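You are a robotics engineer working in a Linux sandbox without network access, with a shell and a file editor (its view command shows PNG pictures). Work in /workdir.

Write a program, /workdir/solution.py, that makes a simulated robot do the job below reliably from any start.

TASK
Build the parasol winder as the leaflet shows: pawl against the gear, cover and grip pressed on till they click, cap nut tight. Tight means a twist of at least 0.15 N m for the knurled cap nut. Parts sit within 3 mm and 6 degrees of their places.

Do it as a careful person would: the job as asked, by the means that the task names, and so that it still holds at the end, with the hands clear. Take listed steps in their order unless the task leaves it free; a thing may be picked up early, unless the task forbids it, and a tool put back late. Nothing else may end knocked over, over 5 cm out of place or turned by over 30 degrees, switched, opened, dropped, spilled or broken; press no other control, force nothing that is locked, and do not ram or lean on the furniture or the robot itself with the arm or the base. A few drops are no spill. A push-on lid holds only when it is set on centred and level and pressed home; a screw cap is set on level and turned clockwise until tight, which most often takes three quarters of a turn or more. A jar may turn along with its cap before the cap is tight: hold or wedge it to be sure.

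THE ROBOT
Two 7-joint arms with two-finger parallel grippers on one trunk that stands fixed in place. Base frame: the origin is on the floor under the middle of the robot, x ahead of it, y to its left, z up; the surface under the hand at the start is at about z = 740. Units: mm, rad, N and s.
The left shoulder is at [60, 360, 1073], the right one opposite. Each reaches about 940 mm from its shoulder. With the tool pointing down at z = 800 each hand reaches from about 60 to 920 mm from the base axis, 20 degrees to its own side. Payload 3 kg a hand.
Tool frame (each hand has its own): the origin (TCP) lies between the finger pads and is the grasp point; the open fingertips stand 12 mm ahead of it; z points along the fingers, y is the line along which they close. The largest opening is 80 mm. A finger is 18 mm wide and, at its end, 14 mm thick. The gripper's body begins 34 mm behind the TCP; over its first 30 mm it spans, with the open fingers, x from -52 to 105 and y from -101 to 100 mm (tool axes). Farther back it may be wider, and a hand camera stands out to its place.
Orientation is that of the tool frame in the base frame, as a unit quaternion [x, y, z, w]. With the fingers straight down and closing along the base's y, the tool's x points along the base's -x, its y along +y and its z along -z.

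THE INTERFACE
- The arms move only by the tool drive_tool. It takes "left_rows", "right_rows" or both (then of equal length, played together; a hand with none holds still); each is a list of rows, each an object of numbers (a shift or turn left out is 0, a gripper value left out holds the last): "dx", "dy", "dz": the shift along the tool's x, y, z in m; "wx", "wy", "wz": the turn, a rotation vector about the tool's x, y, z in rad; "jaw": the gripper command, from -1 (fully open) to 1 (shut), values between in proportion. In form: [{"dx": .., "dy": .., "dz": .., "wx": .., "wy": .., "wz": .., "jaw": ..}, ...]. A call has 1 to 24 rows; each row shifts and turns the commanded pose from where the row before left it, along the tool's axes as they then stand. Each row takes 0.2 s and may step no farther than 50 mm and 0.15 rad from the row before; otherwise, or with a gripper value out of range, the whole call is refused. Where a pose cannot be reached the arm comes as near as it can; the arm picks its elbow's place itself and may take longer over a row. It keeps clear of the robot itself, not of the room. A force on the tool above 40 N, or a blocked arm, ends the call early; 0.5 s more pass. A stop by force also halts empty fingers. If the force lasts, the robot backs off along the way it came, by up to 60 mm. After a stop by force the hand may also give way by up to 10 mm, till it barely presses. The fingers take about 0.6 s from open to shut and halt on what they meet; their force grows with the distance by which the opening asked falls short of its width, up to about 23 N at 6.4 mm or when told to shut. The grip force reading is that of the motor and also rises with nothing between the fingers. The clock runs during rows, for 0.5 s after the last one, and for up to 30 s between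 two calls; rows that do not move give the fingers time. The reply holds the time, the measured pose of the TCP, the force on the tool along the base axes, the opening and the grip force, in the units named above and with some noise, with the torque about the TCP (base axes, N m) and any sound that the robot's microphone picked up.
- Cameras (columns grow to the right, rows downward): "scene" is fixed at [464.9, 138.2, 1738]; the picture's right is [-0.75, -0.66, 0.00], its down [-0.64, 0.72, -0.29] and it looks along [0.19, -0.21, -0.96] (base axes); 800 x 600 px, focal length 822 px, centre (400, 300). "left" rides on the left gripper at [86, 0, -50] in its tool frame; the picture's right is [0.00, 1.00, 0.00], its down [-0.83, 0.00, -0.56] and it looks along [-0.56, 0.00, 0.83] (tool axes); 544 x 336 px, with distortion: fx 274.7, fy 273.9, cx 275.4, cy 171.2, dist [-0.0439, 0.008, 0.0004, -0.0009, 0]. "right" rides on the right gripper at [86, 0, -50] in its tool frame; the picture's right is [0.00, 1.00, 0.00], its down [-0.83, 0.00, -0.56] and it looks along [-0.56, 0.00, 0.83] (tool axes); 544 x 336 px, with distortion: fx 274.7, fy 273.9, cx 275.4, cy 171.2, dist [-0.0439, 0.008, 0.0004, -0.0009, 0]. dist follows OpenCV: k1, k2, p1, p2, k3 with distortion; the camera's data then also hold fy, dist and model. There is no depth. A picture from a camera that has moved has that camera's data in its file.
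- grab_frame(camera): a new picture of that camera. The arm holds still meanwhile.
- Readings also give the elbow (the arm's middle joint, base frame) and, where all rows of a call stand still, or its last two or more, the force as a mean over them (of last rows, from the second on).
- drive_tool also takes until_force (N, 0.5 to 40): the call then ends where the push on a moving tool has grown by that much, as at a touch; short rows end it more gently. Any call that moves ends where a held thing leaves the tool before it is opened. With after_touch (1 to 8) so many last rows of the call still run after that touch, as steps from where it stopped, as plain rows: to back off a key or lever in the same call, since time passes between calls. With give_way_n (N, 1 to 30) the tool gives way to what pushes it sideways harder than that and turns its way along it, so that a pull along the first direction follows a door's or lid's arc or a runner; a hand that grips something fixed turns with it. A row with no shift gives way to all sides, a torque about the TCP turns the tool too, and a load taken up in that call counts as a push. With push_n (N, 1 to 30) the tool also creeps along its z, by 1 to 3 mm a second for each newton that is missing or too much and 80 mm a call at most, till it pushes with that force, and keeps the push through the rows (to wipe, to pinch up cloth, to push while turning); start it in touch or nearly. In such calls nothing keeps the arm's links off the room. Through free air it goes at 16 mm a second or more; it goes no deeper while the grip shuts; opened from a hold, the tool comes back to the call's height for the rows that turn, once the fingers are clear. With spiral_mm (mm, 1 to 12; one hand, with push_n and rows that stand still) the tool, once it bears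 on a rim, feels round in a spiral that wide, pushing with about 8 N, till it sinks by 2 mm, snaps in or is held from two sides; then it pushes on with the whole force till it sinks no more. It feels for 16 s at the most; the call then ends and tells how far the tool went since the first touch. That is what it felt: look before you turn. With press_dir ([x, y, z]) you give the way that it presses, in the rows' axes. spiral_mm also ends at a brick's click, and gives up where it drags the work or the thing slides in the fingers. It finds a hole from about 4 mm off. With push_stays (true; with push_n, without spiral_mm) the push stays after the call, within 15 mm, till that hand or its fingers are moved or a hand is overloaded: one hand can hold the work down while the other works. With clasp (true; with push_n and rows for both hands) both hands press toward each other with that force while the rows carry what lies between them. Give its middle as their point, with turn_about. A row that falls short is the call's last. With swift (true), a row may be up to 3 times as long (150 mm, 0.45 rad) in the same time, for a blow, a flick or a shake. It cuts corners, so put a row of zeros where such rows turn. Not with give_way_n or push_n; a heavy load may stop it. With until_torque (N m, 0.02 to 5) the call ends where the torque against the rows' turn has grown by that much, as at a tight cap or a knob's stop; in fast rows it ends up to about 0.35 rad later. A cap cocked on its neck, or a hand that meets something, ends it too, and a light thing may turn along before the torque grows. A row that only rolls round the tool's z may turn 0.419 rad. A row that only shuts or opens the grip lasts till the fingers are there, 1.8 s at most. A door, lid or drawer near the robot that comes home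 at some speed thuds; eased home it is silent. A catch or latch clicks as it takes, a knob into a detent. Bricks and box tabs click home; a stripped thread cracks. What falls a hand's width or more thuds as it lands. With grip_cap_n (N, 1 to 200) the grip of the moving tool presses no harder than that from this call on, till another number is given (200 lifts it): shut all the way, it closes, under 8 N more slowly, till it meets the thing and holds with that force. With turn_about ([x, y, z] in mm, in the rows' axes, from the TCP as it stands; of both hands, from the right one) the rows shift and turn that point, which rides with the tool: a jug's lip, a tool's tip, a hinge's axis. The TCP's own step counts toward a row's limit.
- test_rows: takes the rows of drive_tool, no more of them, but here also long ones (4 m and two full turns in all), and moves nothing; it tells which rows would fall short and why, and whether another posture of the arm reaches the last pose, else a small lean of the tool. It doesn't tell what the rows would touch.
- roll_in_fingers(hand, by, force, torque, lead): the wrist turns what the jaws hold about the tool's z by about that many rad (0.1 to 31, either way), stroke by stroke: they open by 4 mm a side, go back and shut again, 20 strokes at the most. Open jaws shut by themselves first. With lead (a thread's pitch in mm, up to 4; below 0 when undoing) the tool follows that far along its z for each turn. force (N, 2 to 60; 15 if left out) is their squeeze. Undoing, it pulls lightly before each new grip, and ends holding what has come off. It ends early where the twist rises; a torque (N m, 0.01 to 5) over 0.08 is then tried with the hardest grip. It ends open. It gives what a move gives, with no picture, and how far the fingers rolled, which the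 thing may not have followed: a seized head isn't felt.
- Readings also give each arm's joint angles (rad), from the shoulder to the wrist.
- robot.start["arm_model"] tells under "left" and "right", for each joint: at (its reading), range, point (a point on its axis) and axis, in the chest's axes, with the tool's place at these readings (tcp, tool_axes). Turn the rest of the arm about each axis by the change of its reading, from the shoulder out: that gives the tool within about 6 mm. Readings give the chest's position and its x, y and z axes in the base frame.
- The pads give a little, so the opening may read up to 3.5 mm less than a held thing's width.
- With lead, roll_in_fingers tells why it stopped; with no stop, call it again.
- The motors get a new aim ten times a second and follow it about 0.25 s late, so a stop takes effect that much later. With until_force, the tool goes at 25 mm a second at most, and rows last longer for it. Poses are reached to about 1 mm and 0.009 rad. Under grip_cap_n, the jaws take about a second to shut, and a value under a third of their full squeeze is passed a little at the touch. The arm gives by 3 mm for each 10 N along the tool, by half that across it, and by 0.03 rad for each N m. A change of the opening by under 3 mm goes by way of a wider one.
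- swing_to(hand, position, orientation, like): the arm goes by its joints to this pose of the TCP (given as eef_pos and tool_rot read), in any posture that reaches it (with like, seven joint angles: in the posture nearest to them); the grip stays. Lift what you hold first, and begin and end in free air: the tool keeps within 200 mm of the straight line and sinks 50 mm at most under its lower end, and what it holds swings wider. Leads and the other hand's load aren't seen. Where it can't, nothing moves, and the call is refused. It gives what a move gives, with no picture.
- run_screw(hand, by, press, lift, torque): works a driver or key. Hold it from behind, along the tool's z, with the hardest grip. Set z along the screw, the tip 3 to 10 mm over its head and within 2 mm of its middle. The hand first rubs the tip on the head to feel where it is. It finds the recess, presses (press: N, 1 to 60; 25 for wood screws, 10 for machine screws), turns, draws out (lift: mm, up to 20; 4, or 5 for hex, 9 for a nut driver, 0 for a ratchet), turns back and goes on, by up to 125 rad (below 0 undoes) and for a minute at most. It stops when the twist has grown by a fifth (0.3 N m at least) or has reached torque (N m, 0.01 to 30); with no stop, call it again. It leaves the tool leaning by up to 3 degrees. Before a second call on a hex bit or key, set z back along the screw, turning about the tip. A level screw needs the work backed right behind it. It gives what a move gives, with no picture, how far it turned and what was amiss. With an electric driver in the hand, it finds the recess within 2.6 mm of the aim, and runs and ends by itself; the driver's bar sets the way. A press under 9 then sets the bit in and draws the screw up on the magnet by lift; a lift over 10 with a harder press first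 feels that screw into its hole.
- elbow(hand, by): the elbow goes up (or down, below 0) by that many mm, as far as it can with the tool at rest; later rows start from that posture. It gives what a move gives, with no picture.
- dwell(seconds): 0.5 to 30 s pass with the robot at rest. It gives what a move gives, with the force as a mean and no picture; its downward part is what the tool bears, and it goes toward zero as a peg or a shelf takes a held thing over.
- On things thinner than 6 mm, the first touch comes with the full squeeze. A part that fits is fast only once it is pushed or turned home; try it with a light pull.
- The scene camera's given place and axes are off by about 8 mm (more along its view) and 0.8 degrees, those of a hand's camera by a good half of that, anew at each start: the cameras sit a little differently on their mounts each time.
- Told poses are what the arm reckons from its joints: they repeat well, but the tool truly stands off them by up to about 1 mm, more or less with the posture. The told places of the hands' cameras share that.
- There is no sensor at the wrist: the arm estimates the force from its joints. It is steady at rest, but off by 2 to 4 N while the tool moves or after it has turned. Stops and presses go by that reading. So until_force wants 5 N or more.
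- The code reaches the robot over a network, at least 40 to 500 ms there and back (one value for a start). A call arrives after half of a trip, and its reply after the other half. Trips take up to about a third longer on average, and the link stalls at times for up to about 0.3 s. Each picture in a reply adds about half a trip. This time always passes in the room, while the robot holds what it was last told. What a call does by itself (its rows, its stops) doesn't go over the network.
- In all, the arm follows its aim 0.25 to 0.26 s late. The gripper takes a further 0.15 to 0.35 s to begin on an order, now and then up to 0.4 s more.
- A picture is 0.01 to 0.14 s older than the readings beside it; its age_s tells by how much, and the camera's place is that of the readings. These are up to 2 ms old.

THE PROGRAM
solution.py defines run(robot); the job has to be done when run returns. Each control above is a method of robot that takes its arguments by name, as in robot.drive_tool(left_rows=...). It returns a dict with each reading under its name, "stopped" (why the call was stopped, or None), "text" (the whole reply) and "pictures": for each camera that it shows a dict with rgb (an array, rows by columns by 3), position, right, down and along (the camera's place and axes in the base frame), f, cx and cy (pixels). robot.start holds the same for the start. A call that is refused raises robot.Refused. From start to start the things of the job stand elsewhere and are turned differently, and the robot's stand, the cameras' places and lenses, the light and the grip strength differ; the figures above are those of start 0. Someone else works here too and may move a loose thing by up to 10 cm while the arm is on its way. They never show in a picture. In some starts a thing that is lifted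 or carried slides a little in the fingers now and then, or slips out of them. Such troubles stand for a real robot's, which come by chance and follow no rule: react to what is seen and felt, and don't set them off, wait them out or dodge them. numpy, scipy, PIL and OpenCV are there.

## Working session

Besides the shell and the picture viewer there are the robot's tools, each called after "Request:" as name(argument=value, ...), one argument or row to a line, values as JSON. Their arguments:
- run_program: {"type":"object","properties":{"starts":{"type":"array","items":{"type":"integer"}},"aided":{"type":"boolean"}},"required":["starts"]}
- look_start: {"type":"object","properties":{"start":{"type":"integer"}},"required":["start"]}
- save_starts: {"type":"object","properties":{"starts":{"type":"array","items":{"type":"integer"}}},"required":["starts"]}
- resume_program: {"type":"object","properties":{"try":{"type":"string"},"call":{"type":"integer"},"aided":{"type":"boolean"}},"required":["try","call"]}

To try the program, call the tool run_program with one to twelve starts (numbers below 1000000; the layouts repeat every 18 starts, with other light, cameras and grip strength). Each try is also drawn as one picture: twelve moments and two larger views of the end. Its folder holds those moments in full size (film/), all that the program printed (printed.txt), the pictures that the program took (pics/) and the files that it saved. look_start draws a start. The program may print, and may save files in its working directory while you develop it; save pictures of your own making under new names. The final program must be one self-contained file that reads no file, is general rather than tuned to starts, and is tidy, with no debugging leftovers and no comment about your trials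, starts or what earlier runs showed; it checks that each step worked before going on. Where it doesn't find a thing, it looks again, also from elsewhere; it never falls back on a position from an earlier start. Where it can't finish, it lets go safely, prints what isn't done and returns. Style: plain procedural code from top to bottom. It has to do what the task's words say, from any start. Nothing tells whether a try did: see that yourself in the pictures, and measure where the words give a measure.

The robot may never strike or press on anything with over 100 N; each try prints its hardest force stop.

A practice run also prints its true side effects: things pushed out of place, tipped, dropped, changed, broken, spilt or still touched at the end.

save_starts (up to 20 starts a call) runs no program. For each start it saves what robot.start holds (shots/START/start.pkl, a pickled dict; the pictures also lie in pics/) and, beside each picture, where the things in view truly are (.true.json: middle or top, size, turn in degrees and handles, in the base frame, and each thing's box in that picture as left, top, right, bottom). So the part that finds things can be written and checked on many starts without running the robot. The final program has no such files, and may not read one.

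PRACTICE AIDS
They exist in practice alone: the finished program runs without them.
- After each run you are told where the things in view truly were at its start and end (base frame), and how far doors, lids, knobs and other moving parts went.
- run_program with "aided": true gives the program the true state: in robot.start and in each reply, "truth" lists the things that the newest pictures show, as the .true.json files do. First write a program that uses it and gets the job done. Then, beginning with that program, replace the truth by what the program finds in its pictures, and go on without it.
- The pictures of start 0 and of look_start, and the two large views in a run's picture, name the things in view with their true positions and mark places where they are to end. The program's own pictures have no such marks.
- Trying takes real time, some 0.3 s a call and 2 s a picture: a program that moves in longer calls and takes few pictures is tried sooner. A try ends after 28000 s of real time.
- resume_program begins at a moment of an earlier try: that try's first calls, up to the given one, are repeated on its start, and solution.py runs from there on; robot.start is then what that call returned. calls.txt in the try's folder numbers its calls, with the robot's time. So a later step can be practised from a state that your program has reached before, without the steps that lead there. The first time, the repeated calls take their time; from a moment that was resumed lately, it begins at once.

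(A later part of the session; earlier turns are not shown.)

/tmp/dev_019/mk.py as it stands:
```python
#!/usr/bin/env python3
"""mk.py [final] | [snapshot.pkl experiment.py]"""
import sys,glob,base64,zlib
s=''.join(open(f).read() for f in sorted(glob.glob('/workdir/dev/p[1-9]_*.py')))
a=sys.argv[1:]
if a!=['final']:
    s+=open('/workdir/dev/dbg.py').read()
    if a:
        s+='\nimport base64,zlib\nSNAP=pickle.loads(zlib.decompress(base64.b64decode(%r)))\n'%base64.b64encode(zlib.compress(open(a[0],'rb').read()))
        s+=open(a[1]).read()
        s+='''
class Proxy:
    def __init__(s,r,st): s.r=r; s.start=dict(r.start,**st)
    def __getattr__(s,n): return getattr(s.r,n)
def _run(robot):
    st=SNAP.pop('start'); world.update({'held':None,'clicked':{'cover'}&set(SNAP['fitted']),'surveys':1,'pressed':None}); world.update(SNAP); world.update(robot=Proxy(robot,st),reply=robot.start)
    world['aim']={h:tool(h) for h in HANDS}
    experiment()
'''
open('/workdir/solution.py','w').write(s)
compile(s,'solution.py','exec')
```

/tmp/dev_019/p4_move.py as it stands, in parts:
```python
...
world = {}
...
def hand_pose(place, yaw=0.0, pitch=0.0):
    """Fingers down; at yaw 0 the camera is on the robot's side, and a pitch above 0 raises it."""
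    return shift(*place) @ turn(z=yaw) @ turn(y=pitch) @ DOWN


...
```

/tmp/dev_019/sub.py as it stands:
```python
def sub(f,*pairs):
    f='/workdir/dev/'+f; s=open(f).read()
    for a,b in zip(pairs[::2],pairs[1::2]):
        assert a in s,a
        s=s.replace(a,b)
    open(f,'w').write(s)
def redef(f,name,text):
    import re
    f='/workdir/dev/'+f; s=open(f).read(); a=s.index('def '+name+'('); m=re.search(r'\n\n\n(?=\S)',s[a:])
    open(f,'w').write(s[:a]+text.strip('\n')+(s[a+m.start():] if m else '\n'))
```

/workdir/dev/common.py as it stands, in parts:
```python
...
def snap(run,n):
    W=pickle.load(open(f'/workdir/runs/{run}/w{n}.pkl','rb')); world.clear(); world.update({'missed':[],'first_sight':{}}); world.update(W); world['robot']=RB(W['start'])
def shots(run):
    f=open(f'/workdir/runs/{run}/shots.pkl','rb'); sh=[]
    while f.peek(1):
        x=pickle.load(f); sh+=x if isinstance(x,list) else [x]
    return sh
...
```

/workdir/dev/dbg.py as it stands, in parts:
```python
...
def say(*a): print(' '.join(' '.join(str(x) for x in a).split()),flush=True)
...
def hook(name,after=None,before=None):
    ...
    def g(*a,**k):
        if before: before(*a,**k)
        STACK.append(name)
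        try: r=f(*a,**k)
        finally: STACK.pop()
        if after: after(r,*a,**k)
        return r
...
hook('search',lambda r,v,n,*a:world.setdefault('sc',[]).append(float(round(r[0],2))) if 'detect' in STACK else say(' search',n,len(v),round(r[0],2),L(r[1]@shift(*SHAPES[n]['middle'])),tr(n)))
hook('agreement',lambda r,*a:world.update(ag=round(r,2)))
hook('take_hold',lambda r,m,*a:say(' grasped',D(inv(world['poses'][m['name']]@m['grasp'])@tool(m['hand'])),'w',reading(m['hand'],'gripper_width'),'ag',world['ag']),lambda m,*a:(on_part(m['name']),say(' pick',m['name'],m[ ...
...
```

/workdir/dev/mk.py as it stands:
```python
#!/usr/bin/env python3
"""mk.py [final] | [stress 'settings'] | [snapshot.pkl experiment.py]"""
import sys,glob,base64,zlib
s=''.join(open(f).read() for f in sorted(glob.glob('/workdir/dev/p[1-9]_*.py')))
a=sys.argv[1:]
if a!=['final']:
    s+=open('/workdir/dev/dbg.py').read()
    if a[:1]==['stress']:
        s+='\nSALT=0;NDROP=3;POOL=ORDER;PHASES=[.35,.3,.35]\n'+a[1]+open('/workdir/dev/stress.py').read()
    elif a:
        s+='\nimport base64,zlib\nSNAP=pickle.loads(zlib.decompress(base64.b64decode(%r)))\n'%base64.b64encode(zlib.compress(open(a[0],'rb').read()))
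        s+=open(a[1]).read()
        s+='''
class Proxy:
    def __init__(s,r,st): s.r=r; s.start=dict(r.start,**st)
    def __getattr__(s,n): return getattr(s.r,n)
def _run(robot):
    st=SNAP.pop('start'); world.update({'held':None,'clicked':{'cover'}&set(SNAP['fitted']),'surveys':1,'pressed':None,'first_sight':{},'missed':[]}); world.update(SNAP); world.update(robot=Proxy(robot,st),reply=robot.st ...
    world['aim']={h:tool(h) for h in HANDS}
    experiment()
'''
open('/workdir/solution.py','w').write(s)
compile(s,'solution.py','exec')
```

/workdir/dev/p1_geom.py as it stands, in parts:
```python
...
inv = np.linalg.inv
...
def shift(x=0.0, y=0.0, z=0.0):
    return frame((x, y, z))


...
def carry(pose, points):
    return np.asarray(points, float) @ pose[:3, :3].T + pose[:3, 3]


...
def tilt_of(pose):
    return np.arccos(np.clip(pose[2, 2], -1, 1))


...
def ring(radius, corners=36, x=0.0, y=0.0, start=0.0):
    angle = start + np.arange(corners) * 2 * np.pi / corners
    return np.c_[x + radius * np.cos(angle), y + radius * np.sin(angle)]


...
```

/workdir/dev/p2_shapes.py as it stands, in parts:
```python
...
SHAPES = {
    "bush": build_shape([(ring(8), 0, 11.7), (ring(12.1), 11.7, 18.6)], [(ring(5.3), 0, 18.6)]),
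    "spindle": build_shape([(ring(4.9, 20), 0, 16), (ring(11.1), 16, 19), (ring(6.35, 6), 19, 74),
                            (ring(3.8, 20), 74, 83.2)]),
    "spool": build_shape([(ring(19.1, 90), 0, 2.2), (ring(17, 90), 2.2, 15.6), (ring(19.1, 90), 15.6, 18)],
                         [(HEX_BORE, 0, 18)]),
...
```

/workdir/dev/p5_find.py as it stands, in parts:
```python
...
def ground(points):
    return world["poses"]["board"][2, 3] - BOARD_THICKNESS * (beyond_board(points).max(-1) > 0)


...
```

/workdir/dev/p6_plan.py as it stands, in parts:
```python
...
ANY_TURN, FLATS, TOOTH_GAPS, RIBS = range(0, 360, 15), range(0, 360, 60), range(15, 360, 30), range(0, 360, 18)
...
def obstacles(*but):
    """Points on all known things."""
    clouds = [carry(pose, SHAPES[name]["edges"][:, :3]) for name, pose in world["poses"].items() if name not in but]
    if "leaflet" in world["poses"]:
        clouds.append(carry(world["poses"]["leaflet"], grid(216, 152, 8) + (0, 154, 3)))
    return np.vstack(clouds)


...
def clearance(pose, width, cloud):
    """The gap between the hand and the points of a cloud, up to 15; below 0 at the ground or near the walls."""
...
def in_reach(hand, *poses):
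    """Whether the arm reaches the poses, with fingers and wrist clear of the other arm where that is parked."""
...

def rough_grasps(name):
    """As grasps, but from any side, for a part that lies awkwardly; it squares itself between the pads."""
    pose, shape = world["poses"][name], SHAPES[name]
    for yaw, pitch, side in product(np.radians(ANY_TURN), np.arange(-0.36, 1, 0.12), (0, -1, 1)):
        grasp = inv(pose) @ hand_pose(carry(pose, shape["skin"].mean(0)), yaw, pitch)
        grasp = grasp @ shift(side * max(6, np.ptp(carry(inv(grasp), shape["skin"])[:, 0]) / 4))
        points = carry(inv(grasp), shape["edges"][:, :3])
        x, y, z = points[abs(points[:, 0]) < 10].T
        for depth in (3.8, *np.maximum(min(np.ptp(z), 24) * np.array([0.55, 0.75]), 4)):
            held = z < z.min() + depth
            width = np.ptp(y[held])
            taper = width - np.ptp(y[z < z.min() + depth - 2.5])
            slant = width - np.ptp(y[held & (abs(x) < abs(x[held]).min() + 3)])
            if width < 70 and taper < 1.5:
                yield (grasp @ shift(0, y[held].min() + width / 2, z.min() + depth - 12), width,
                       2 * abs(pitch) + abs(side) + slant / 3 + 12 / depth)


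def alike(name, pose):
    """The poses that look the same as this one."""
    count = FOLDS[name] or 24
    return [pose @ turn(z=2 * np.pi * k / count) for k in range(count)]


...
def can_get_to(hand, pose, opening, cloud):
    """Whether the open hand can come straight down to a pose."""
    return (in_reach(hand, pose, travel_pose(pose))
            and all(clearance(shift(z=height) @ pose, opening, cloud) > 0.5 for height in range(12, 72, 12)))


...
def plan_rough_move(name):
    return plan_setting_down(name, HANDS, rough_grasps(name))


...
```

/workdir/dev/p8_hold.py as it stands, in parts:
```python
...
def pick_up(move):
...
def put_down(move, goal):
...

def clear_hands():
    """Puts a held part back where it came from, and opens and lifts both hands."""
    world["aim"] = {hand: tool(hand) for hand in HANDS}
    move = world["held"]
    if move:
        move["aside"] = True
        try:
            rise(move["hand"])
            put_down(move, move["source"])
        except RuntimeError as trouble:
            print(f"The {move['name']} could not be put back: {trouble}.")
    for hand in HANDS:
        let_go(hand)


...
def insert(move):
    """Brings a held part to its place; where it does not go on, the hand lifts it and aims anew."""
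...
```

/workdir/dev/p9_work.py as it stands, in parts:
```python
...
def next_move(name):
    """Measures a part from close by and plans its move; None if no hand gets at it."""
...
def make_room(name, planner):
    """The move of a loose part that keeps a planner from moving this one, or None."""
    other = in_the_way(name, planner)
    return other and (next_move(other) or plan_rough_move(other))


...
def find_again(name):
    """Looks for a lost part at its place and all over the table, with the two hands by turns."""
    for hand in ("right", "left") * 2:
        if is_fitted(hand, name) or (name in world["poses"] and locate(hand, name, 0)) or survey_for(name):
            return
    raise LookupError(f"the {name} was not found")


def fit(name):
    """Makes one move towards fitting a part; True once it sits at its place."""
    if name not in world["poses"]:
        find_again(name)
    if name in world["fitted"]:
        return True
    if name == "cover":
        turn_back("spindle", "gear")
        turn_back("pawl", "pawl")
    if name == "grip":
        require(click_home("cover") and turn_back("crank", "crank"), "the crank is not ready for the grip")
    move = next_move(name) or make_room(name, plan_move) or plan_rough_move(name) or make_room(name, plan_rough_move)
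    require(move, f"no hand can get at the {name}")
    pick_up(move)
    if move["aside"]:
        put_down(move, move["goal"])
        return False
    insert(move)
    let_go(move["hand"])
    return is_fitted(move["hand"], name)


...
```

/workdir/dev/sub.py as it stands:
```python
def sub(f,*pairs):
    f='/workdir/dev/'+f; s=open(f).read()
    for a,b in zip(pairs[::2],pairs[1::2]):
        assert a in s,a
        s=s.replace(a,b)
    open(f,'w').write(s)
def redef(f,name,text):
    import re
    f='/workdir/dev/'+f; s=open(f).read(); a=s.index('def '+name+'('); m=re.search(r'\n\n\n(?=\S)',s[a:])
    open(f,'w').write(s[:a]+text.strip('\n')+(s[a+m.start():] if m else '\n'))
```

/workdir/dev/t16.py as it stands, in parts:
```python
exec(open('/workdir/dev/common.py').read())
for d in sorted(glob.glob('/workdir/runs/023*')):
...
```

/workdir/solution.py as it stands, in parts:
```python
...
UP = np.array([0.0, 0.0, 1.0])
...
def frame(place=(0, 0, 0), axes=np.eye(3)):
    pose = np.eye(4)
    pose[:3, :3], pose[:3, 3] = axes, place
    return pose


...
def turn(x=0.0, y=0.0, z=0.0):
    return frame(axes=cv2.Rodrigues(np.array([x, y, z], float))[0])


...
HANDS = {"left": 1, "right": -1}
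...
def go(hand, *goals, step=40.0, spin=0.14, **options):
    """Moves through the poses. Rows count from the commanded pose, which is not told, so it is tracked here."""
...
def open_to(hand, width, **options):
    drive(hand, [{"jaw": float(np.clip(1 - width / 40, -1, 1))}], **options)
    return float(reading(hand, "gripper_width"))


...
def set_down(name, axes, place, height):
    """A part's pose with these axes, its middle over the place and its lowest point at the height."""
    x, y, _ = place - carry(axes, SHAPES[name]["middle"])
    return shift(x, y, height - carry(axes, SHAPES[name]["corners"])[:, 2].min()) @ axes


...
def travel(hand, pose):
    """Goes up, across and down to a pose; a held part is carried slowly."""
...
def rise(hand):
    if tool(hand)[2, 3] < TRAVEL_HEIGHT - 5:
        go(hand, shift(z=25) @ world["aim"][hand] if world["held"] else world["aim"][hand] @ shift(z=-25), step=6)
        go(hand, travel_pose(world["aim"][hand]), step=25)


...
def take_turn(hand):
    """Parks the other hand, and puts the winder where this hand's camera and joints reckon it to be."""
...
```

```bash
cd /workdir; dev/show 025_start38 | cut -c1-220; cat dev/stress.py
```

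```text
== pawl call 449 t 678.0
CHECK pawl inf 0.2 2 [20.4 11.3 81.5] yaw -161.2 lean [0. 0.] <pawl 178,21 z-6 y32 t90> [-19.1 -0.9 121.8] yaw -0.6 lean [-0. -0.4] <spindle -19,-1 z47 y119 t0> <gear -19,-1 z85 y180 t0>
detect pawl [178. 21.4 5.8] yaw 33.9 lean [ 33.8 -56.2] [0.43] <pawl 178,21 z-6 y32 t90>
search pawl 2 0.62 [177.7 22. 4.8] yaw 32.0 lean [ 32.7 -57.1] <pawl 178,21 z-6 y32 t90>
search pawl 4 0.57 [177.8 21.9 4.6] yaw 32.0 lean [ 32.4 -57.6] <pawl 178,21 z-6 y32 t90>
search pawl 2 0.54 [177.8 21.9 5. ] yaw 31.6 lean [ 31.7 -58.3] <pawl 178,21 z-6 y32 t90>
search pawl 4 0.55 [177.8 21.9 5.1] yaw 31.6 lean [ 31.8 -58.2] <pawl 178,21 z-6 y32 t90>
pick pawl right aside t0.7 z10 z 2.0 pitch 1.24 yaws 60.0 120.0 open 8
!! MOVED knurled cap nut [717.0, -219.0, 759.0] [695.0, -215.0, 759.0] 0 call 587 [fit, pick_up, take_hold, drive]
grasped [-0.1 -0.1 -0.4] [ 0. -0.2 -0.2] w 8.8 ag 0.37
== pawl call 595 t 896.2
search pawl 2 0.13 [ -24.1 -192.6 -5.2] yaw -144.2 lean [-36.2 53.7] <pawl -14,-183 z-17 y37 t90>
search pawl 4 0.13 [ -24.3 -192.4 -5.4] yaw -144.6 lean [-35.5 54.5] <pawl -14,-183 z-17 y37 t90>
Trying again: the pawl is not where it was seen.
== pawl call 624 t 943.7
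CHECK pawl inf 0.22 2 [20.3 11.2 81.8] yaw -158.1 lean [ 0. -0.] <pawl -14,-183 z-17 y37 t90> [-19.1 -0.9 121.8] yaw -0.6 lean [-0. -0.4] <spindle -19,-1 z47 y119 t0> <gear -19,-1 z85 y180 t0>
detect pawl [ -12.2 -182. -6.2] yaw 36.6 lean [ 36.3 -53.7] [0.46] <pawl -14,-183 z-17 y37 t90>
search pawl 2 0.56 [ -12.3 -183.2 -6.2] yaw 36.6 lean [ 35.8 -54. ] <pawl -14,-183 z-17 y37 t90>
search pawl 4 0.56 [ -12.4 -183.2 -6.2] yaw 36.6 lean [ 36.2 -53.8] <pawl -14,-183 z-17 y37 t90>
search pawl 2 0.53 [ -12.4 -183.3 -6. ] yaw 36.7 lean [ 35.9 -54. ] <pawl -14,-183 z-17 y37 t90>
search pawl 4 0.53 [ -12.4 -183.2 -6.3] yaw 36.5 lean [ 36. -53.9] <pawl -14,-183 z-17 y37 t90>
pick pawl right aside t0.8 z1 z 5.0 pitch 1.28 yaws 150.0 18.0 open 14
grasped [-0.1 0.1 0.4] [-0.1 0.1 -0.2] w 8.8 ag 0.64
== pawl call 772 t 1161.2
search pawl 2 0.56 [ -28.5 -173.8 -6.2] yaw -143.6 lean [-36.5 53.5] <pawl -30,-174 z-17 y216 t90>
search pawl 4 0.58 [ -28.4 -173.8 -6.2] yaw -143.9 lean [-36.4 53.5] <pawl -30,-174 z-17 y216 t90>
pick pawl left aside t0.8 z3 z 5.0 pitch 1.29 yaws -30.0 -72.0 open 14
grasped [-0.2 0.1 0.6] [ 0.1 0.1 -0.1] w 8.8 ag 0.58
== pawl call 817 t 1249.9
search pawl 2 0.59 [ -24.2 -183.8 -6.2] yaw 159.4 lean [20.5 69.5] <pawl -26,-184 z-17 y159 t90>
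search pawl 4 0.56 [ -24.2 -183.7 -6.1] yaw 159.4 lean [20.7 69.3] <pawl -26,-184 z-17 y159 t90>
pick pawl right aside t0.8 z1 z 5.0 pitch 1.3 yaws -90.0 15.0 open 14
grasped [-0.5 -0. -0.5] [ 0.2 -0.3 -0. ] w 8.8 ag 0.7
# 859 [fit, put_down] r [ -21.2 -188.7 17.9] F [-1.2 -1.3 1.5] w 8.8 [TOUCH]
== pawl call 862 t 1334.8
search pawl 2 0.58 [ -23.3 -174.9 -6.5] yaw -167.1 lean [-0. 0.] <pawl -25,-175 z-11 y193 t180>
pick pawl right fit z 14.0 pitch 0.0 yaws 103.0 139.0 open 14
grasped [-0.1 -0.1 -0.8] [0.1 0.1 0.2] w 12.6 ag 0.61
inhand [-1.5 -0.6 -0.3] [-0. 0.4 1. ] ag 0.42 [ 15.1 4.7 110.2] yaw -132.1 lean [-0.5 -0.3] <pawl 15,4 z109 y229 t180>
CHECK pawl -0.2 0.6 2 [19.5 10.6 85.1] yaw -130.3 lean [-0.4 0.6] <pawl 14,5 z85 y230 t180> [-19.2 -0.7 121.9] yaw -0.9 lean [ 0. -0.] <spindle -19,-1 z47 y119 t0> <gear -19,-1 z85 y180 t0>
== turn_into_place call 904 t 1401.7
pick pawl right fit z 14.0 pitch 0.0 yaws 139.0 130.0 open 10
grasped [ 0.1 -1.1 0.5] [ 0.1 -0. -0.3] w 13.6 ag 0.57
CHECK pawl -0.8 0.63 2 [19.5 11.2 84.5] yaw -140.9 lean [-0.5 0.3] <pawl 13,6 z85 y220 t180> [-19.3 -0.5 121.9] yaw -0.7 lean [0.2 0.2] <spindle -19,-1 z47 y119 t0> <gear -19,-1 z85 y180 t0>
== turn_into_place call 930 t 1442.3
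== spacer call 930 t 1442.3
CHECK spacer inf 0.1 2 [-15.1 1.7 88.1] yaw -0.0 lean [-0. 0.3] <spacer 17,-100 z-16 y183 t90> [-19.3 -0.5 121.9] yaw -0.7 lean [0.2 0.2] <spindle -19,-1 z47 y119 t0>
detect spacer [ 17.7 -98.4 -0.6] yaw -170.9 lean [-10.5 78.5] [0.34, 0.22, 0.1] <spacer 17,-100 z-16 y183 t90>
search spacer 2 0.47 [ 17.6 -99. -0.2] yaw -177.6 lean [-2.4 87.4] <spacer 17,-100 z-16 y183 t90>
search spacer 4 0.4 [ 17.8 -99.4 0.2] yaw 3.1 lean [ 3.1 -86.9] <spacer 17,-100 z-16 y183 t90>
search spacer 2 0.39 [ 17. -99.5 -0.1] yaw 2.7 lean [ 2.7 -87.3] <spacer 17,-100 z-16 y183 t90>
search spacer 4 0.45 [ 17.2 -99.5 -0.1] yaw -177.5 lean [-2.5 87.5] <spacer 17,-100 z-16 y183 t90>
pick spacer left aside t0.8 z5 z 5.0 pitch 1.4 yaws 3.0 -90.0 open 7
grasped [ 0.6 -0.3 -0.4] [ 0. 0.2 -0. ] w 21.4 ag 0.57
== spacer call 1076 t 1654.7
search spacer 2 0.49 [ -38.1 -185.1 -4.3] yaw 87.4 lean [ 0. -0.] <spacer -39,-185 z-11 y44 t180>
pick spacer right fit z 16.0 pitch 0.0 yaws 79.0 97.0 open 14
grasped [0.1 0.1 0.2] [-0.1 -0.1 -0.1] w 21.8 ag 0.62
# 1100 [fit, pick_up] r [ -37.9 -185.5 166.7] F [ 0.5 -1. -0.6] w 0.0 [the held thing left the tool; the commanded pose is now the measured one]
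Trying again: the spacer slipped in or from the fingers.
== spacer call 1104 t 1701.5
CHECK spacer inf 0.14 2 [-15.4 3. 88.3] yaw 0.6 lean [-0. -0.3] <spacer -13,-146 z-11 y268 t0> [-19.3 -0.5 121.9] yaw -0.7 lean [0.2 0.2] <spindle -19,-1 z47 y119 t0>
detect spacer [ -12.2 -146.4 -4.2] yaw 88.9 lean [-0. 0.] [0.42, 0.26, 0.26, 0.26, 0.29] <spacer -13,-146 z-11 y268 t0>
search spacer 2 0.53 [ -11.9 -146.7 -3.9] yaw 88.5 lean [-0. -0.1] <spacer -13,-146 z-11 y268 t0>
search spacer 2 0.44 [ -11.5 -146.5 -3.8] yaw 87.2 lean [ 0. -0.1] <spacer -13,-146 z-11 y268 t0>
pick spacer right fit z 16.0 pitch 0.0 yaws 50.0 97.0 open 14
grasped [ 0.1 -0.5 0.6] [ 0.1 -0. 0. ] w 21.8 ag 0.53
inhand [-0.9 -0.9 -0.2] [0. 0.2 2.3] ag 0.51 [-19.4 0.5 145.2] yaw 132.7 lean [-0.1 -0.1] <spacer -20,1 z144 y316 t0>
CHECK spacer 0.2 0.61 2 [-19.3 -0.6 93.2] yaw 0.7 lean [ 0.1 -1. ] <spacer -20,0 z93 y319 t0> [-18.8 -0.7 121.8] yaw -0.3 lean [ 0.4 -0.2] <spindle -19,-1 z47 y119 t0>
elbows [391, 374] maxF (11, 1028)
mem 236
END 6 set() <bush -19,0 z45 y301 t0> <spindle -19,-1 z47 y119 t0> <spool -19,-1 z67 y180 t0> <gear -19,-1 z85 y180 t0> <pawl 13,6 z85 y220 t180> <spacer -20,0 z93 y319 t0> <cover -221,141 z0 y10 t0> <crank 2,130 z0 y52 t

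RNG={}
def inject(h,rows,**k):
    if not RNG:
        g=RNG['g']=np.random.default_rng(int(abs(np.array(world['robot'].start['pictures']['scene']['position'])@[1000,100,10]))+SALT)
        RNG['plan']={str(n):str(g.choice(['lift','carry','near'],p=PHASES)) for n in g.choice(POOL,NDROP,replace=False)}
        say('PLAN',RNG['plan'])
    m=world['held']
    if not m or k: return
    phase='lift' if 'pick_up' in STACK else 'carry' if 'travel' in STACK else 'near' if STACK[-1]=='insert' else None
    if phase and RNG['plan'].get(m['name'])==phase:
        del RNG['plan'][m['name']]
        i=int(RNG['g'].integers(max(1,len(rows)-2)))
        rows[i]=dict(rows[i],jaw=float(1-(m['width']+5)/40)); RNG['shut']=h
        say('INJECT',m['name'],phase,i,len(rows))
def injected(r,h,rows,**k):
    if RNG.pop('shut',None): command('drive_tool',**{h+'_rows':[{'jaw':1},STILL]})
hook('drive',injected,inject)
```

```bash
cd /workdir; export OMP_NUM_THREADS=1 OPENBLAS_NUM_THREADS=1; ls runs/025_start38/*.pkl; cat > /tmp/a.py <<'E'
exec(open('/workdir/dev/common.py').read())
import inspect as I
src=open('/workdir/dev/p6_plan.py').read()
a=src.index('def rough_grasps'); b=src.index('def alike')
for k in (1/3,1,1.5,3):
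  exec(src[a:b].replace('slant / 3',f'slant * {k}'))
  for n in (772,817):
    S=shots('025_start38'); snap('025_start38',n)
    world['poses']=dict([p for p in S if p['n']>n-(0 if n==817 else 0) and 'take_hold' in p['tag']][0]['poses'])
    m=plan_rough_move('pawl'); g=m['goal']; e=g@m['grasp']
    print(k,n,m['hand'],'tilt',round(tilt_of(g),2),'fall',round(carry(g,SHAPES['pawl']['corners'])[:,2].min()-ground(g[:3,3])),'closing axis in part',m['grasp'][:3,1],'approach',m['grasp'][:3,2],'end y,z',e[:3,1],e[:3,2],'w',round(m['width'],1),'depth',(12-carry(inv(m['grasp']),SHAPES['pawl']['edges'][:,:3])[:,2].min()).round(1))
E
python3 /tmp/a.py
```

```text
runs/025_start38/joints.pkl
runs/025_start38/shots.pkl
runs/025_start38/w1076.pkl
runs/025_start38/w1104.pkl
runs/025_start38/w449.pkl
runs/025_start38/w595.pkl
runs/025_start38/w624.pkl
runs/025_start38/w772.pkl
runs/025_start38/w817.pkl
runs/025_start38/w862.pkl
runs/025_start38/w904.pkl
runs/025_start38/w930.pkl
0.3333333333333333 772 left tilt 0.76 fall 3 closing axis in part [0.39 0.09 0.91] approach [ 0.78 -0.55 -0.28] end y,z [0.83 0.3  0.47] [ 0.5   0.   -0.87] w 14.8 depth 13.2
0.3333333333333333 817 right tilt 0.83 fall 1 closing axis in part [0.34 0.1  0.93] approach [ 0.85 -0.45 -0.26] end y,z [-0.25  0.86  0.44] [ 0.    0.45 -0.89] w 13.9 depth 13.2
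1 772 left tilt 0.76 fall 3 closing axis in part [0.39 0.09 0.91] approach [ 0.78 -0.55 -0.28] end y,z [0.83 0.3  0.47] [ 0.5   0.   -0.87] w 14.8 depth 13.2
1 817 right tilt 0.83 fall 1 closing axis in part [0.34 0.1  0.93] approach [ 0.85 -0.45 -0.26] end y,z [-0.25  0.86  0.44] [ 0.    0.45 -0.89] w 13.9 depth 13.2
1.5 772 left tilt 0.76 fall 3 closing axis in part [0.39 0.09 0.91] approach [ 0.78 -0.55 -0.28] end y,z [0.83 0.3  0.47] [ 0.5   0.   -0.87] w 14.8 depth 13.2
1.5 817 right tilt 0.83 fall 1 closing axis in part [0.34 0.1  0.93] approach [ 0.85 -0.45 -0.26] end y,z [-0.25  0.86  0.44] [ 0.    0.45 -0.89] w 13.9 depth 13.2
3 772 right tilt 0.76 fall 21 closing axis in part [-0.15 -0.02 -0.99] approach [ 0.59 -0.8  -0.07] end y,z [-0.74 -0.14 -0.66] [ 0.67  0.   -0.74] w 10.3 depth 3.8
3 817 right tilt 0.83 fall 1 closing axis in part [0.34 0.1  0.93] approach [ 0.85 -0.45 -0.26] end y,z [-0.25  0.86  0.44] [ 0.    0.45 -0.89] w 13.9 depth 13.2
```

```bash
cd /workdir; export OMP_NUM_THREADS=1 OPENBLAS_NUM_THREADS=1; cat > /tmp/e.py <<'E'
exec(open('/workdir/dev/sub.py').read())
sub('p6_plan.py','''            slant = width - np.ptp(y[held & (abs(x) < abs(x[held]).min() + 3)])
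''','''            slant = width - min(np.ptp((y * np.cos(skew) + x * np.sin(skew))[held]) for skew in np.linspace(-0.5, 0.5, 11))
''','slant / 3','1.5 * slant')
E
python3 /tmp/e.py; sed -i "s#for k in (1/3,1,1.5,3)#for k in (1,1.5,3)#; s#'slant / 3',f'slant \* {k}'#'1.5 * slant',f'slant * {k}'#" /tmp/a.py; python3 /tmp/a.py
cat > dev/x20.py <<'E'
def experiment():
    for k in range(5):
        if 'pawl' not in world['poses']: find_again('pawl')
        try: m=next_move('pawl')
        except RuntimeError: continue
        if tilt_of(world['poses']['pawl'])<.2: break
        m=m or plan_rough_move('pawl'); pick_up(m); put_down(m,m['goal'])
E
python3 dev/mk.py runs/025_start38/w772.pkl dev/x20.py
```

```text
1 772 right tilt 0.5 fall 4 closing axis in part [0.96 0.27 0.11] approach [ 0.27 -0.69 -0.67] end y,z [-0.99  0.13  0.05] [ 0.    0.34 -0.94] w 29.7 depth 13.4
1 817 right tilt 0.83 fall 1 closing axis in part [0.34 0.1  0.93] approach [ 0.85 -0.45 -0.26] end y,z [-0.25  0.86  0.44] [ 0.    0.45 -0.89] w 13.9 depth 13.2
1.5 772 left tilt 0.76 fall 3 closing axis in part [0.39 0.09 0.91] approach [ 0.78 -0.55 -0.28] end y,z [0.83 0.3  0.47] [ 0.5   0.   -0.87] w 14.8 depth 13.2
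1.5 817 right tilt 0.83 fall 1 closing axis in part [0.34 0.1  0.93] approach [ 0.85 -0.45 -0.26] end y,z [-0.25  0.86  0.44] [ 0.    0.45 -0.89] w 13.9 depth 13.2
3 772 right tilt 0.76 fall 21 closing axis in part [-0.15 -0.02 -0.99] approach [ 0.59 -0.8  -0.07] end y,z [-0.74 -0.14 -0.66] [ 0.67  0.   -0.74] w 10.3 depth 3.8
3 817 right tilt 0.76 fall 26 closing axis in part [-0.1  -0.03 -0.99] approach [ 0.6  -0.8  -0.03] end y,z [-0.71 -0.1  -0.7 ] [ 0.7   0.   -0.72] w 9.2 depth 3.9
```

```bash
cd /workdir; export OMP_NUM_THREADS=1 OPENBLAS_NUM_THREADS=1; cat > /tmp/e.py <<'E'
exec(open('/workdir/dev/sub.py').read())
redef('p6_plan.py','rough_grasps','''
def rough_grasps(name):
    """As grasps, but from any side, for a part that lies awkwardly; it squares itself between the pads."""
    pose, shape = world["poses"][name], SHAPES[name]
    askew = np.insert(ring(0.35, 8), 1, 0.94, axis=1)
    for yaw, pitch, side in product(np.radians(ANY_TURN), np.arange(-0.36, 1, 0.12), (0, -1, 1)):
        grasp = inv(pose) @ hand_pose(carry(pose, shape["skin"].mean(0)), yaw, pitch)
        grasp = grasp @ shift(side * max(6, np.ptp(carry(inv(grasp), shape["skin"])[:, 0]) / 4))
        points = carry(inv(grasp), shape["edges"][:, :3])
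        points = points[abs(points[:, 0]) < 10]
        _, y, z = points.T
        for depth in (3.8, *np.maximum(min(np.ptp(z), 24) * np.array([0.55, 0.75]), 4)):
            held = z < z.min() + depth
            width = np.ptp(y[held])
            taper = width - np.ptp(y[z < z.min() + depth - 2.5])
            slant = max(0, 0.94 * width - np.ptp(points[held] @ askew.T, axis=0).min())
            if width < 70 and taper < 1.5:
                yield (grasp @ shift(0, y[held].min() + width / 2, z.min() + depth - 12), width,
                       2 * abs(pitch) + abs(side) + 1.5 * slant + 12 / depth)
''')
E
python3 /tmp/e.py; python3 /tmp/a.py; python3 dev/mk.py runs/025_start38/w772.pkl dev/x20.py
```

```text
1 772 right tilt 0.5 fall 4 closing axis in part [0.96 0.27 0.11] approach [ 0.27 -0.69 -0.67] end y,z [-0.99  0.13  0.05] [ 0.    0.34 -0.94] w 29.7 depth 13.4
1 817 right tilt 0.72 fall 5 closing axis in part [ 0.78  0.22 -0.59] approach [-0.09 -0.89 -0.45] end y,z [-0.91  0.34 -0.25] [ 0.32  0.19 -0.93] w 24.6 depth 9.0
1.5 772 right tilt 0.5 fall 4 closing axis in part [0.96 0.27 0.11] approach [ 0.27 -0.69 -0.67] end y,z [-0.99  0.13  0.05] [ 0.    0.34 -0.94] w 29.7 depth 13.4
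1.5 817 right tilt 0.76 fall 30 closing axis in part [-0.1  -0.03 -0.99] approach [ 0.6  -0.8  -0.03] end y,z [-0.71 -0.1  -0.7 ] [ 0.7   0.   -0.72] w 10.6 depth 11.1
3 772 left tilt 0.76 fall 26 closing axis in part [0.15 0.02 0.99] approach [ 0.59 -0.8  -0.07] end y,z [0.74 0.14 0.66] [ 0.67 -0.   -0.74] w 11.5 depth 11.1
3 817 right tilt 0.76 fall 30 closing axis in part [-0.1  -0.03 -0.99] approach [ 0.6  -0.8  -0.03] end y,z [-0.71 -0.1  -0.7 ] [ 0.7   0.   -0.72] w 10.6 depth 11.1
```

Request:
resume_program(
  try="025_start38",
  call=772,
  aided=true,
)

```text
start 38: the program ran to its end; ended at 1323 s after 125 calls; force stops 0; side effects: none; picture: runs/026_start38/film.png
truly, at the start (base frame, mm): small white bush middle [713.0, 289.0, 749.0], turned -120.0 degrees; winder spindle middle [841.0, 31.0, 793.0], turned 101.0 degrees; cord spool middle [725.0, 211.0, 760.0], turned 124.0 degrees; brass ratchet gear middle [665.0, -275.0, 755.0], turned 90.0 degrees; spacer sleeve middle [610.0, -47.0, 751.0], turned 93.0 degrees; crank arm middle [840.0, -32.0, 765.0], turned -38.0 degrees; red pawl middle [798.0, -243.0, 755.0], turned -55.0 degrees; beige winder cover middle [851.0, 191.0, 772.0], turned -80.0 degrees; knurled cap nut middle [717.0, -219.0, 759.0], turned -150.0 degrees; grey crank grip middle [836.0, -309.0, 770.0], turned 178.0 degrees; winder housing middle [710.0, -30.0, 798.0], turned -90.0 degrees; winder job board middle [745.0, -30.0, 755.0], turned -90.0 degrees
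truly, at the end (base frame, mm): winder spindle middle [709.0, -11.0, 840.0], turned 29.0 degrees; cord spool middle [709.0, -11.0, 827.0], turned 90.0 degrees; brass ratchet gear middle [709.0, -11.0, 840.0], turned 90.0 degrees; spacer sleeve middle [610.0, -47.0, 751.0], turned 93.0 degrees; crank arm middle [840.0, -32.0, 765.0], turned -38.0 degrees; red pawl middle [490.0, -4.0, 744.0], turned 50.0 degrees; beige winder cover middle [851.0, 191.0, 772.0], turned -80.0 degrees; knurled cap nut middle [695.0, -215.0, 759.0], turned -148.0 degrees; grey crank grip middle [836.0, -309.0, 770.0], turned 178.0 degrees; winder housing middle [710.0, -30.0, 798.0], turned -90.0 degrees; winder job board middle [745.0, -30.0, 755.0], turned -90.0 degrees
```

```bash
cd /workdir; dev/show 026_start38 | cut -c1-200; python3 dev/mk.py runs/025_start38/w817.pkl dev/x20.py
```

```text
search pawl 2 0.01 [ -36.7 -194. -5.6] yaw 0.0 lean [0. 0.] <pawl -26,-220 z-11 y140 t0>
search pawl 4 0.0 [ -36.9 -194.1 -5.9] yaw 0.4 lean [0. 0.] <pawl -26,-220 z-11 y140 t0>
CHECK pawl inf 0.19 2 [20.3 11.4 81.7] yaw -159.5 lean [ 0. -0.] <pawl -26,-220 z-11 y140 t0> [-19.1 -0.9 121.8] yaw -0.6 lean [-0. -0.4] <spindle -19,-1 z47 y119 t0> <gear -19,-1 z85 y180 t0>
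detect pawl [ -24.3 -219.5 -6.9] yaw 140.0 lean [-0. -0.] [0.46] <pawl -26,-220 z-11 y140 t0>
search pawl 2 0.64 [ -23.9 -220.2 -6.7] yaw 139.6 lean [-0. -0.] <pawl -26,-220 z-11 y140 t0>
search pawl 2 0.61 [ -24.2 -220.2 -7. ] yaw 140.2 lean [-0. -0.] <pawl -26,-220 z-11 y140 t0>
elbows [386, 365] maxF (8, 782)
mem 222
END 4 set() <bush -19,0 z45 y301 t0> <spindle -19,-1 z47 y119 t0> <spool -19,-1 z67 y180 t0> <gear -19,-1 z85 y180 t0> <pawl -26,-220 z-11 y140 t0> <spacer 17,-100 z-16 y183 t90> <cover -221,141 z0 y1
```

```bash
cd /workdir; python3 dev/mk.py runs/025_start38/w624.pkl dev/x20.py
```

```text
(no output)
```

Request:
resume_program(
  try="025_start38",
  call=624,
  aided=true,
)

```text
start 38: the program ran to its end; ended at 1230 s after 185 calls; force stops 0; side effects: none; picture: runs/027_start38/film.png
truly, at the start (base frame, mm): small white bush middle [713.0, 289.0, 749.0], turned -120.0 degrees; winder spindle middle [841.0, 31.0, 793.0], turned 101.0 degrees; cord spool middle [725.0, 211.0, 760.0], turned 124.0 degrees; brass ratchet gear middle [665.0, -275.0, 755.0], turned 90.0 degrees; spacer sleeve middle [610.0, -47.0, 751.0], turned 93.0 degrees; crank arm middle [840.0, -32.0, 765.0], turned -38.0 degrees; red pawl middle [798.0, -243.0, 755.0], turned -55.0 degrees; beige winder cover middle [851.0, 191.0, 772.0], turned -80.0 degrees; knurled cap nut middle [717.0, -219.0, 759.0], turned -150.0 degrees; grey crank grip middle [836.0, -309.0, 770.0], turned 178.0 degrees; winder housing middle [710.0, -30.0, 798.0], turned -90.0 degrees; winder job board middle [745.0, -30.0, 755.0], turned -90.0 degrees
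truly, at the end (base frame, mm): winder spindle middle [709.0, -11.0, 840.0], turned 29.0 degrees; cord spool middle [709.0, -11.0, 827.0], turned 90.0 degrees; brass ratchet gear middle [709.0, -11.0, 840.0], turned 90.0 degrees; spacer sleeve middle [610.0, -47.0, 751.0], turned 93.0 degrees; crank arm middle [840.0, -32.0, 765.0], turned -38.0 degrees; red pawl middle [528.0, 13.0, 745.0], turned 161.0 degrees; beige winder cover middle [851.0, 191.0, 772.0], turned -80.0 degrees; knurled cap nut middle [695.0, -215.0, 759.0], turned -148.0 degrees; grey crank grip middle [836.0, -309.0, 770.0], turned 178.0 degrees; winder housing middle [710.0, -30.0, 798.0], turned -90.0 degrees; winder job board middle [745.0, -30.0, 755.0], turned -90.0 degrees
```

```bash
cd /workdir; dev/show 027_start38 | cut -c1-200
```

```text
CHECK pawl inf 0.21 2 [20.4 11.4 81.6] yaw -157.6 lean [-0. 0.] <pawl -14,-183 z-17 y37 t90> [-19.1 -0.9 121.8] yaw -0.6 lean [-0. -0.4] <spindle -19,-1 z47 y119 t0> <gear -19,-1 z85 y180 t0>
detect pawl [ -10.9 -179.6 -6.5] yaw 52.9 lean [ 52.5 -37.5] [0.46] <pawl -12,-181 z-17 y53 t90>
search pawl 2 0.59 [ -11.1 -180.7 -6.7] yaw 52.3 lean [ 51.2 -38.5] <pawl -12,-181 z-17 y53 t90>
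search pawl 4 0.57 [ -10.9 -181. -6.1] yaw 52.5 lean [ 52.4 -37.6] <pawl -12,-181 z-17 y53 t90>
search pawl 2 0.58 [ -11.1 -180.6 -6.5] yaw 52.4 lean [ 51.3 -38.5] <pawl -12,-181 z-17 y53 t90>
search pawl 4 0.54 [ -10.8 -181. -6.3] yaw 52.6 lean [ 52.9 -37.1] <pawl -12,-181 z-17 y53 t90>
pick pawl right aside t0.9 z1 z 5.0 pitch 1.46 yaws 150.0 4.0 open 14
grasped [ 0.6 -0.2 -0.4] [ 0.3 0.2 -0. ] w 8.8 ag 0.68
search pawl 2 0.51 [ -31.3 -178. -6.3] yaw -134.6 lean [-45.8 44.2] <pawl -32,-178 z-17 y225 t90>
search pawl 4 0.56 [ -31.3 -178. -6.2] yaw -134.6 lean [-45.6 44.4] <pawl -32,-178 z-17 y225 t90>
pick pawl right aside t0.5 z1 z 6.0 pitch 0.96 yaws 45.0 90.0 open 14
grasped [ 1.5 -1.3 -7. ] [-0.3 -0.4 -0.1] w 11.9 ag 0.58
# 809 [pick_up] r [ -30.5 -174.5 23.9] F [-1.3 0.7 1.7] w 0.0 [the held thing left the tool; the commanded pose is now the measured one]
Traceback (most recent call last): File "solution.py", line 1714, in run try: _run(robot) ~~~~^^^^^^^ File "solution.py", line 1737, in _run experiment() ~~~~~~~~~~^^ File "solution.py", line 1729, in
elbows [391, 375] maxF (13, 808)
mem 229
END 4 set() <bush -19,0 z45 y301 t0> <spindle -19,-1 z47 y119 t0> <spool -19,-1 z67 y180 t0> <gear -19,-1 z85 y180 t0> <pawl -43,-182 z-17 y251 t90> <spacer 17,-100 z-16 y183 t90> <cover -221,141 z0 y
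```

```bash
cd /workdir; export OMP_NUM_THREADS=1 OPENBLAS_NUM_THREADS=1; cat > /tmp/e.py <<'E'
exec(open('/workdir/dev/sub.py').read())
old=open('/workdir/runs/025_start38/solution.py').read()
redef('p6_plan.py','rough_grasps',old[old.index('def rough_grasps'):old.index('def alike')])
sub('p8_hold.py','''def clear_hands():''','''def tip_over(name):
    """Tips a part from its edge onto its foot with the shut fingertips; False if it lies otherwise or has no room."""
    pose, shape, cloud = world["poses"][name], SHAPES[name], obstacles(name)
    middle, face = carry(pose, shape["skin"].mean(0)), pose[:3, 2]
    thickness, height = np.ptp(shape["corners"][:, 2]), np.ptp(carry(pose, shape["corners"])[:, 2])
    for hand, half_turn in product(HANDS, (0, np.pi)):
        start = hand_pose(middle + (thickness / 2 + 13) * face + 11 * UP, np.arctan2(face[1], face[0]) + half_turn)
        end = shift(*(thickness + 9) * (UP / 2 - face)) @ start
        if (abs(face[2]) < 0.2 and min(clearance(start, 0, cloud), clearance(end, 0, cloud)) > 10
                and can_get_to(hand, start, 0, cloud) and in_reach(hand, end)):
            take_turn(hand)
            open_to(hand, 1)
            travel(hand, shift(z=45) @ start)
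            go(hand, start, end, step=3, until_force=8)
            rise(hand)
            middle = carry(pose, shape["middle"]) - (thickness + height) / 2 * face
            axes = turn(*np.pi / 2 * np.cross(face, UP)) @ frame(axes=pose[:3, :3])
            world["poses"][name] = set_down(name, axes, middle, ground(middle))
            return True
    return False


def clear_hands():''')
sub('p9_work.py','''    move = next_move(name) or make_room(name, plan_move) or plan_rough_move(name) or make_room(name, plan_rough_move)
''','''    move = next_move(name)
    if not move and name in ("pawl", "cover") and tip_over(name):
        return False
    move = move or make_room(name, plan_move) or plan_rough_move(name) or make_room(name, plan_rough_move)
''')
sub('dbg.py',"hook('agreement'","hook('tip_over',lambda r,n:say(' tip_over',n,r),on_part)\nhook('agreement'")
E
python3 /tmp/e.py
cat > dev/x20.py <<'E'
def experiment():
    for k in range(5):
        if 'pawl' not in world['poses']: find_again('pawl')
        try: m=next_move('pawl')
        except RuntimeError: continue
        if tilt_of(world['poses']['pawl'])<.2: break
        tip_over('pawl')
E
python3 dev/mk.py runs/025_start38/w624.pkl dev/x20.py; python3 -c "
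exec(open('/workdir/dev/common.py').read())
for n in ('pawl','cover'): print(SHAPES[n]['skin'].mean(0),SHAPES[n]['middle'])"
```

```text
[5.14 0.21 4.35] [7.75 0.   4.35]
[15.1  -0.02 24.45] [18.   0.  21.3]
```

Request:
resume_program(
  try="025_start38",
  call=624,
  aided=true,
)

```text
start 38: the program ran to its end; ended at 1365 s after 259 calls; force stops 0; side effects: none; picture: runs/028_start38/film.png
truly, at the start (base frame, mm): small white bush middle [713.0, 289.0, 749.0], turned -120.0 degrees; winder spindle middle [841.0, 31.0, 793.0], turned 101.0 degrees; cord spool middle [725.0, 211.0, 760.0], turned 124.0 degrees; brass ratchet gear middle [665.0, -275.0, 755.0], turned 90.0 degrees; spacer sleeve middle [610.0, -47.0, 751.0], turned 93.0 degrees; crank arm middle [840.0, -32.0, 765.0], turned -38.0 degrees; red pawl middle [798.0, -243.0, 755.0], turned -55.0 degrees; beige winder cover middle [851.0, 191.0, 772.0], turned -80.0 degrees; knurled cap nut middle [717.0, -219.0, 759.0], turned -150.0 degrees; grey crank grip middle [836.0, -309.0, 770.0], turned 178.0 degrees; winder housing middle [710.0, -30.0, 798.0], turned -90.0 degrees; winder job board middle [745.0, -30.0, 755.0], turned -90.0 degrees
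truly, at the end (base frame, mm): winder spindle middle [709.0, -11.0, 840.0], turned 29.0 degrees; cord spool middle [709.0, -11.0, 827.0], turned 90.0 degrees; brass ratchet gear middle [709.0, -11.0, 840.0], turned 90.0 degrees; spacer sleeve middle [610.0, -47.0, 751.0], turned 93.0 degrees; crank arm middle [840.0, -32.0, 765.0], turned -38.0 degrees; red pawl middle [543.0, 0.0, 744.0], turned -51.0 degrees; beige winder cover middle [851.0, 191.0, 772.0], turned -80.0 degrees; knurled cap nut middle [695.0, -215.0, 759.0], turned -148.0 degrees; grey crank grip middle [836.0, -309.0, 770.0], turned 178.0 degrees; winder housing middle [710.0, -30.0, 798.0], turned -90.0 degrees; winder job board middle [745.0, -30.0, 755.0], turned -90.0 degrees
```

```bash
cd /workdir; dev/show 028_start38 | cut -c1-200; sed 's/pawl/cover/g' dev/x20.py > dev/x21.py;  python3 dev/mk.py runs/023_start2/w768.pkl dev/x21.py
```

```text
CHECK pawl inf 0.19 2 [20.3 11.2 81.6] yaw -159.5 lean [0. 0.1] <pawl -12,-181 z-17 y53 t90> [-19.1 -0.9 121.8] yaw -0.6 lean [-0. -0.4] <spindle -19,-1 z47 y119 t0> <gear -19,-1 z85 y180 t0>
detect pawl [ -10.8 -179.4 -6.4] yaw 52.4 lean [ 51.3 -38.5] [0.46] <pawl -12,-181 z-17 y53 t90>
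search pawl 2 0.6 [ -10.9 -180.6 -6.7] yaw 52.7 lean [ 51.6 -38.1] <pawl -12,-181 z-17 y53 t90>
search pawl 4 0.58 [ -10.7 -180.8 -6.3] yaw 52.4 lean [ 52.4 -37.6] <pawl -12,-181 z-17 y53 t90>
search pawl 2 0.6 [ -10.9 -180.6 -6.5] yaw 52.5 lean [ 51.5 -38.3] <pawl -12,-181 z-17 y53 t90>
search pawl 4 0.59 [ -10.7 -180.8 -6.1] yaw 52.4 lean [ 52.2 -37.8] <pawl -12,-181 z-17 y53 t90>
tip_over pawl True
search pawl 2 0.52 [ -12.9 -179. -5.9] yaw 52.7 lean [ 52.1 -37.8] <pawl -14,-179 z-17 y53 t90>
search pawl 4 0.57 [ -13. -179.1 -6.1] yaw 52.7 lean [ 52.2 -37.8] <pawl -14,-179 z-17 y53 t90>
tip_over pawl True
search pawl 2 0.54 [ -15.3 -178.7 -6.3] yaw 51.6 lean [ 51.2 -38.7] <pawl -17,-179 z-17 y52 t90>
search pawl 4 0.58 [ -15.4 -178.8 -6.2] yaw 51.6 lean [ 51.3 -38.7] <pawl -17,-179 z-17 y52 t90>
tip_over pawl True
search pawl 2 0.52 [ -19.4 -174.5 -6.1] yaw 51.9 lean [ 51.3 -38.6] <pawl -21,-175 z-17 y52 t90>
search pawl 4 0.54 [ -19.6 -174.6 -6.2] yaw 51.6 lean [ 50.9 -39. ] <pawl -21,-175 z-17 y52 t90>
tip_over pawl True
search pawl 2 0.63 [ -28.8 -167.4 -6.6] yaw 38.9 lean [-0. -0.] <pawl -30,-167 z-11 y39 t180>
elbows [390, 375] maxF (10, 825)
mem 224
END 4 set() <bush -19,0 z45 y301 t0> <spindle -19,-1 z47 y119 t0> <spool -19,-1 z67 y180 t0> <gear -19,-1 z85 y180 t0> <pawl -30,-167 z-11 y39 t180> <spacer 17,-100 z-16 y183 t90> <cover -221,141 z0 y
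```

Request:
resume_program(
  try="023_start2",
  call=768,
  aided=true,
)

```text
start 2: the program ran to its end; ended at 1793 s after 319 calls; force stops 0; side effects: none; picture: runs/029_start2/film.png
truly, at the start (base frame, mm): small white bush middle [713.0, 289.0, 749.0], turned -120.0 degrees; winder spindle middle [841.0, 31.0, 793.0], turned 101.0 degrees; cord spool middle [725.0, 211.0, 760.0], turned 124.0 degrees; brass ratchet gear middle [665.0, -275.0, 755.0], turned 90.0 degrees; spacer sleeve middle [610.0, -47.0, 751.0], turned 93.0 degrees; crank arm middle [840.0, -32.0, 765.0], turned -38.0 degrees; red pawl middle [798.0, -243.0, 755.0], turned -55.0 degrees; beige winder cover middle [851.0, 191.0, 772.0], turned -80.0 degrees; knurled cap nut middle [717.0, -219.0, 759.0], turned -150.0 degrees; grey crank grip middle [836.0, -309.0, 770.0], turned 178.0 degrees; winder housing middle [710.0, -30.0, 798.0], turned -90.0 degrees; winder job board middle [745.0, -30.0, 755.0], turned -90.0 degrees
truly, at the end (base frame, mm): small white bush middle [710.0, -12.0, 805.0], turned -151.0 degrees; winder spindle middle [710.0, -12.0, 840.0], turned 28.0 degrees; cord spool middle [711.0, -12.0, 827.0], turned 87.0 degrees; brass ratchet gear middle [710.0, -12.0, 840.0], turned 88.0 degrees; spacer sleeve middle [711.0, -12.0, 851.0], turned 56.0 degrees; crank arm middle [840.0, -32.0, 765.0], turned -38.0 degrees; red pawl middle [716.0, -44.0, 840.0], turned 130.0 degrees; beige winder cover middle [854.0, 194.0, 780.0], turned -78.0 degrees; knurled cap nut middle [717.0, -219.0, 759.0], turned -150.0 degrees; grey crank grip middle [836.0, -309.0, 770.0], turned 178.0 degrees; winder leaflet middle [1016.0,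 -54.0, 873.0], turned -90.0 degrees; winder housing middle [710.0, -30.0, 798.0], turned -90.0 degrees; winder job board middle [745.0, -30.0, 755.0], turned -90.0 degrees
```

```bash
cd /workdir; dev/show 029_start2 | cut -c1-200
```

```text
CHECK cover inf 0.27 2 [-18.1 -2. 61.7] yaw 0.7 lean [ 1.4 -0.3] <cover -210,82 z0 y13 t90> [-18.3 0.4 121.7] yaw -1.7 lean [-0.2 0.2] <spindle -18,0 z47 y118 t0>
detect cover [-208.3 83.6 28.9] yaw 13.1 lean [-13.1 76.9] [0.43] <cover -210,82 z0 y13 t90>
search cover 2 0.42 [-209.7 82.1 28.5] yaw 12.5 lean [-12.5 77.5] <cover -210,82 z0 y13 t90>
search cover 4 0.41 [-209.5 82.2 28.6] yaw 13.1 lean [ 13.1 -76.9] <cover -210,82 z0 y13 t90>
search cover 2 0.47 [-209.9 82.1 28.4] yaw 12.7 lean [-12.7 77.3] <cover -210,82 z0 y13 t90>
search cover 4 0.43 [-209.5 82.2 28.6] yaw 13.1 lean [ 13.1 -76.9] <cover -210,82 z0 y13 t90>
tip_over cover True
search cover 2 0.19 [-220.1 121.6 22.7] yaw 13.2 lean [ 0.1 -0.4] <cover -218,115 z0 y13 t90>
search cover 4 0.13 [-220. 121.8 22.4] yaw 12.9 lean [ 0.1 -0.3] <cover -218,115 z0 y13 t90>
CHECK cover inf 0.18 2 [-18.1 -0.3 53. ] yaw 0.0 lean [0.8 1. ] <cover -218,115 z0 y13 t90> [-18.3 0.4 121.7] yaw -1.7 lean [-0.2 0.2] <spindle -18,0 z47 y118 t0>
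detect cover [-216.5 114.6 29.3] yaw 13.8 lean [ 13.8 -76.2] [0.45] <cover -218,115 z0 y13 t90>
search cover 2 0.48 [-217.9 114.8 28.5] yaw -167.3 lean [-12.7 77.2] <cover -218,115 z0 y13 t90>
search cover 4 0.42 [-217.6 115.1 28.5] yaw 13.2 lean [ 13.2 -76.8] <cover -218,115 z0 y13 t90>
search cover 2 0.47 [-217.9 115. 28.5] yaw 12.7 lean [-12.7 77.3] <cover -218,115 z0 y13 t90>
search cover 4 0.42 [-217.7 115.1 28.5] yaw 13.2 lean [ 13.2 -76.8] <cover -218,115 z0 y13 t90>
tip_over cover True
elbows [389, 391] maxF (10, 1086)
mem 209
END 6 set() <bush -18,0 z45 y299 t0> <spindle -18,0 z47 y118 t0> <spool -18,1 z67 y177 t0> <gear -18,0 z85 y178 t0> <pawl 14,6 z85 y220 t0> <spacer -18,1 z93 y146 t0> <cover -224,144 z0 y12 t90> <cran
```

```bash
cd /workdir; export OMP_NUM_THREADS=1 OPENBLAS_NUM_THREADS=1; cat > /tmp/e.py <<'E'
exec(open('/workdir/dev/sub.py').read())
sub('p8_hold.py','''        start = hand_pose(middle + (thickness / 2 + 13) * face + 11 * UP, np.arctan2(face[1], face[0]) + half_turn)
        end = shift(*(thickness + 9) * (UP / 2 - face)) @ start
''','''        start = hand_pose(middle + (thickness / 2 + 13) * face + (height / 2 + 7) * UP,
                          np.arctan2(face[1], face[0]) + half_turn)
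        end = shift(*(thickness + 20) * (UP / 8 - face)) @ start
''')
E
python3 /tmp/e.py; python3 dev/mk.py runs/025_start38/w624.pkl dev/x20.py
```

```text
(no output)
```

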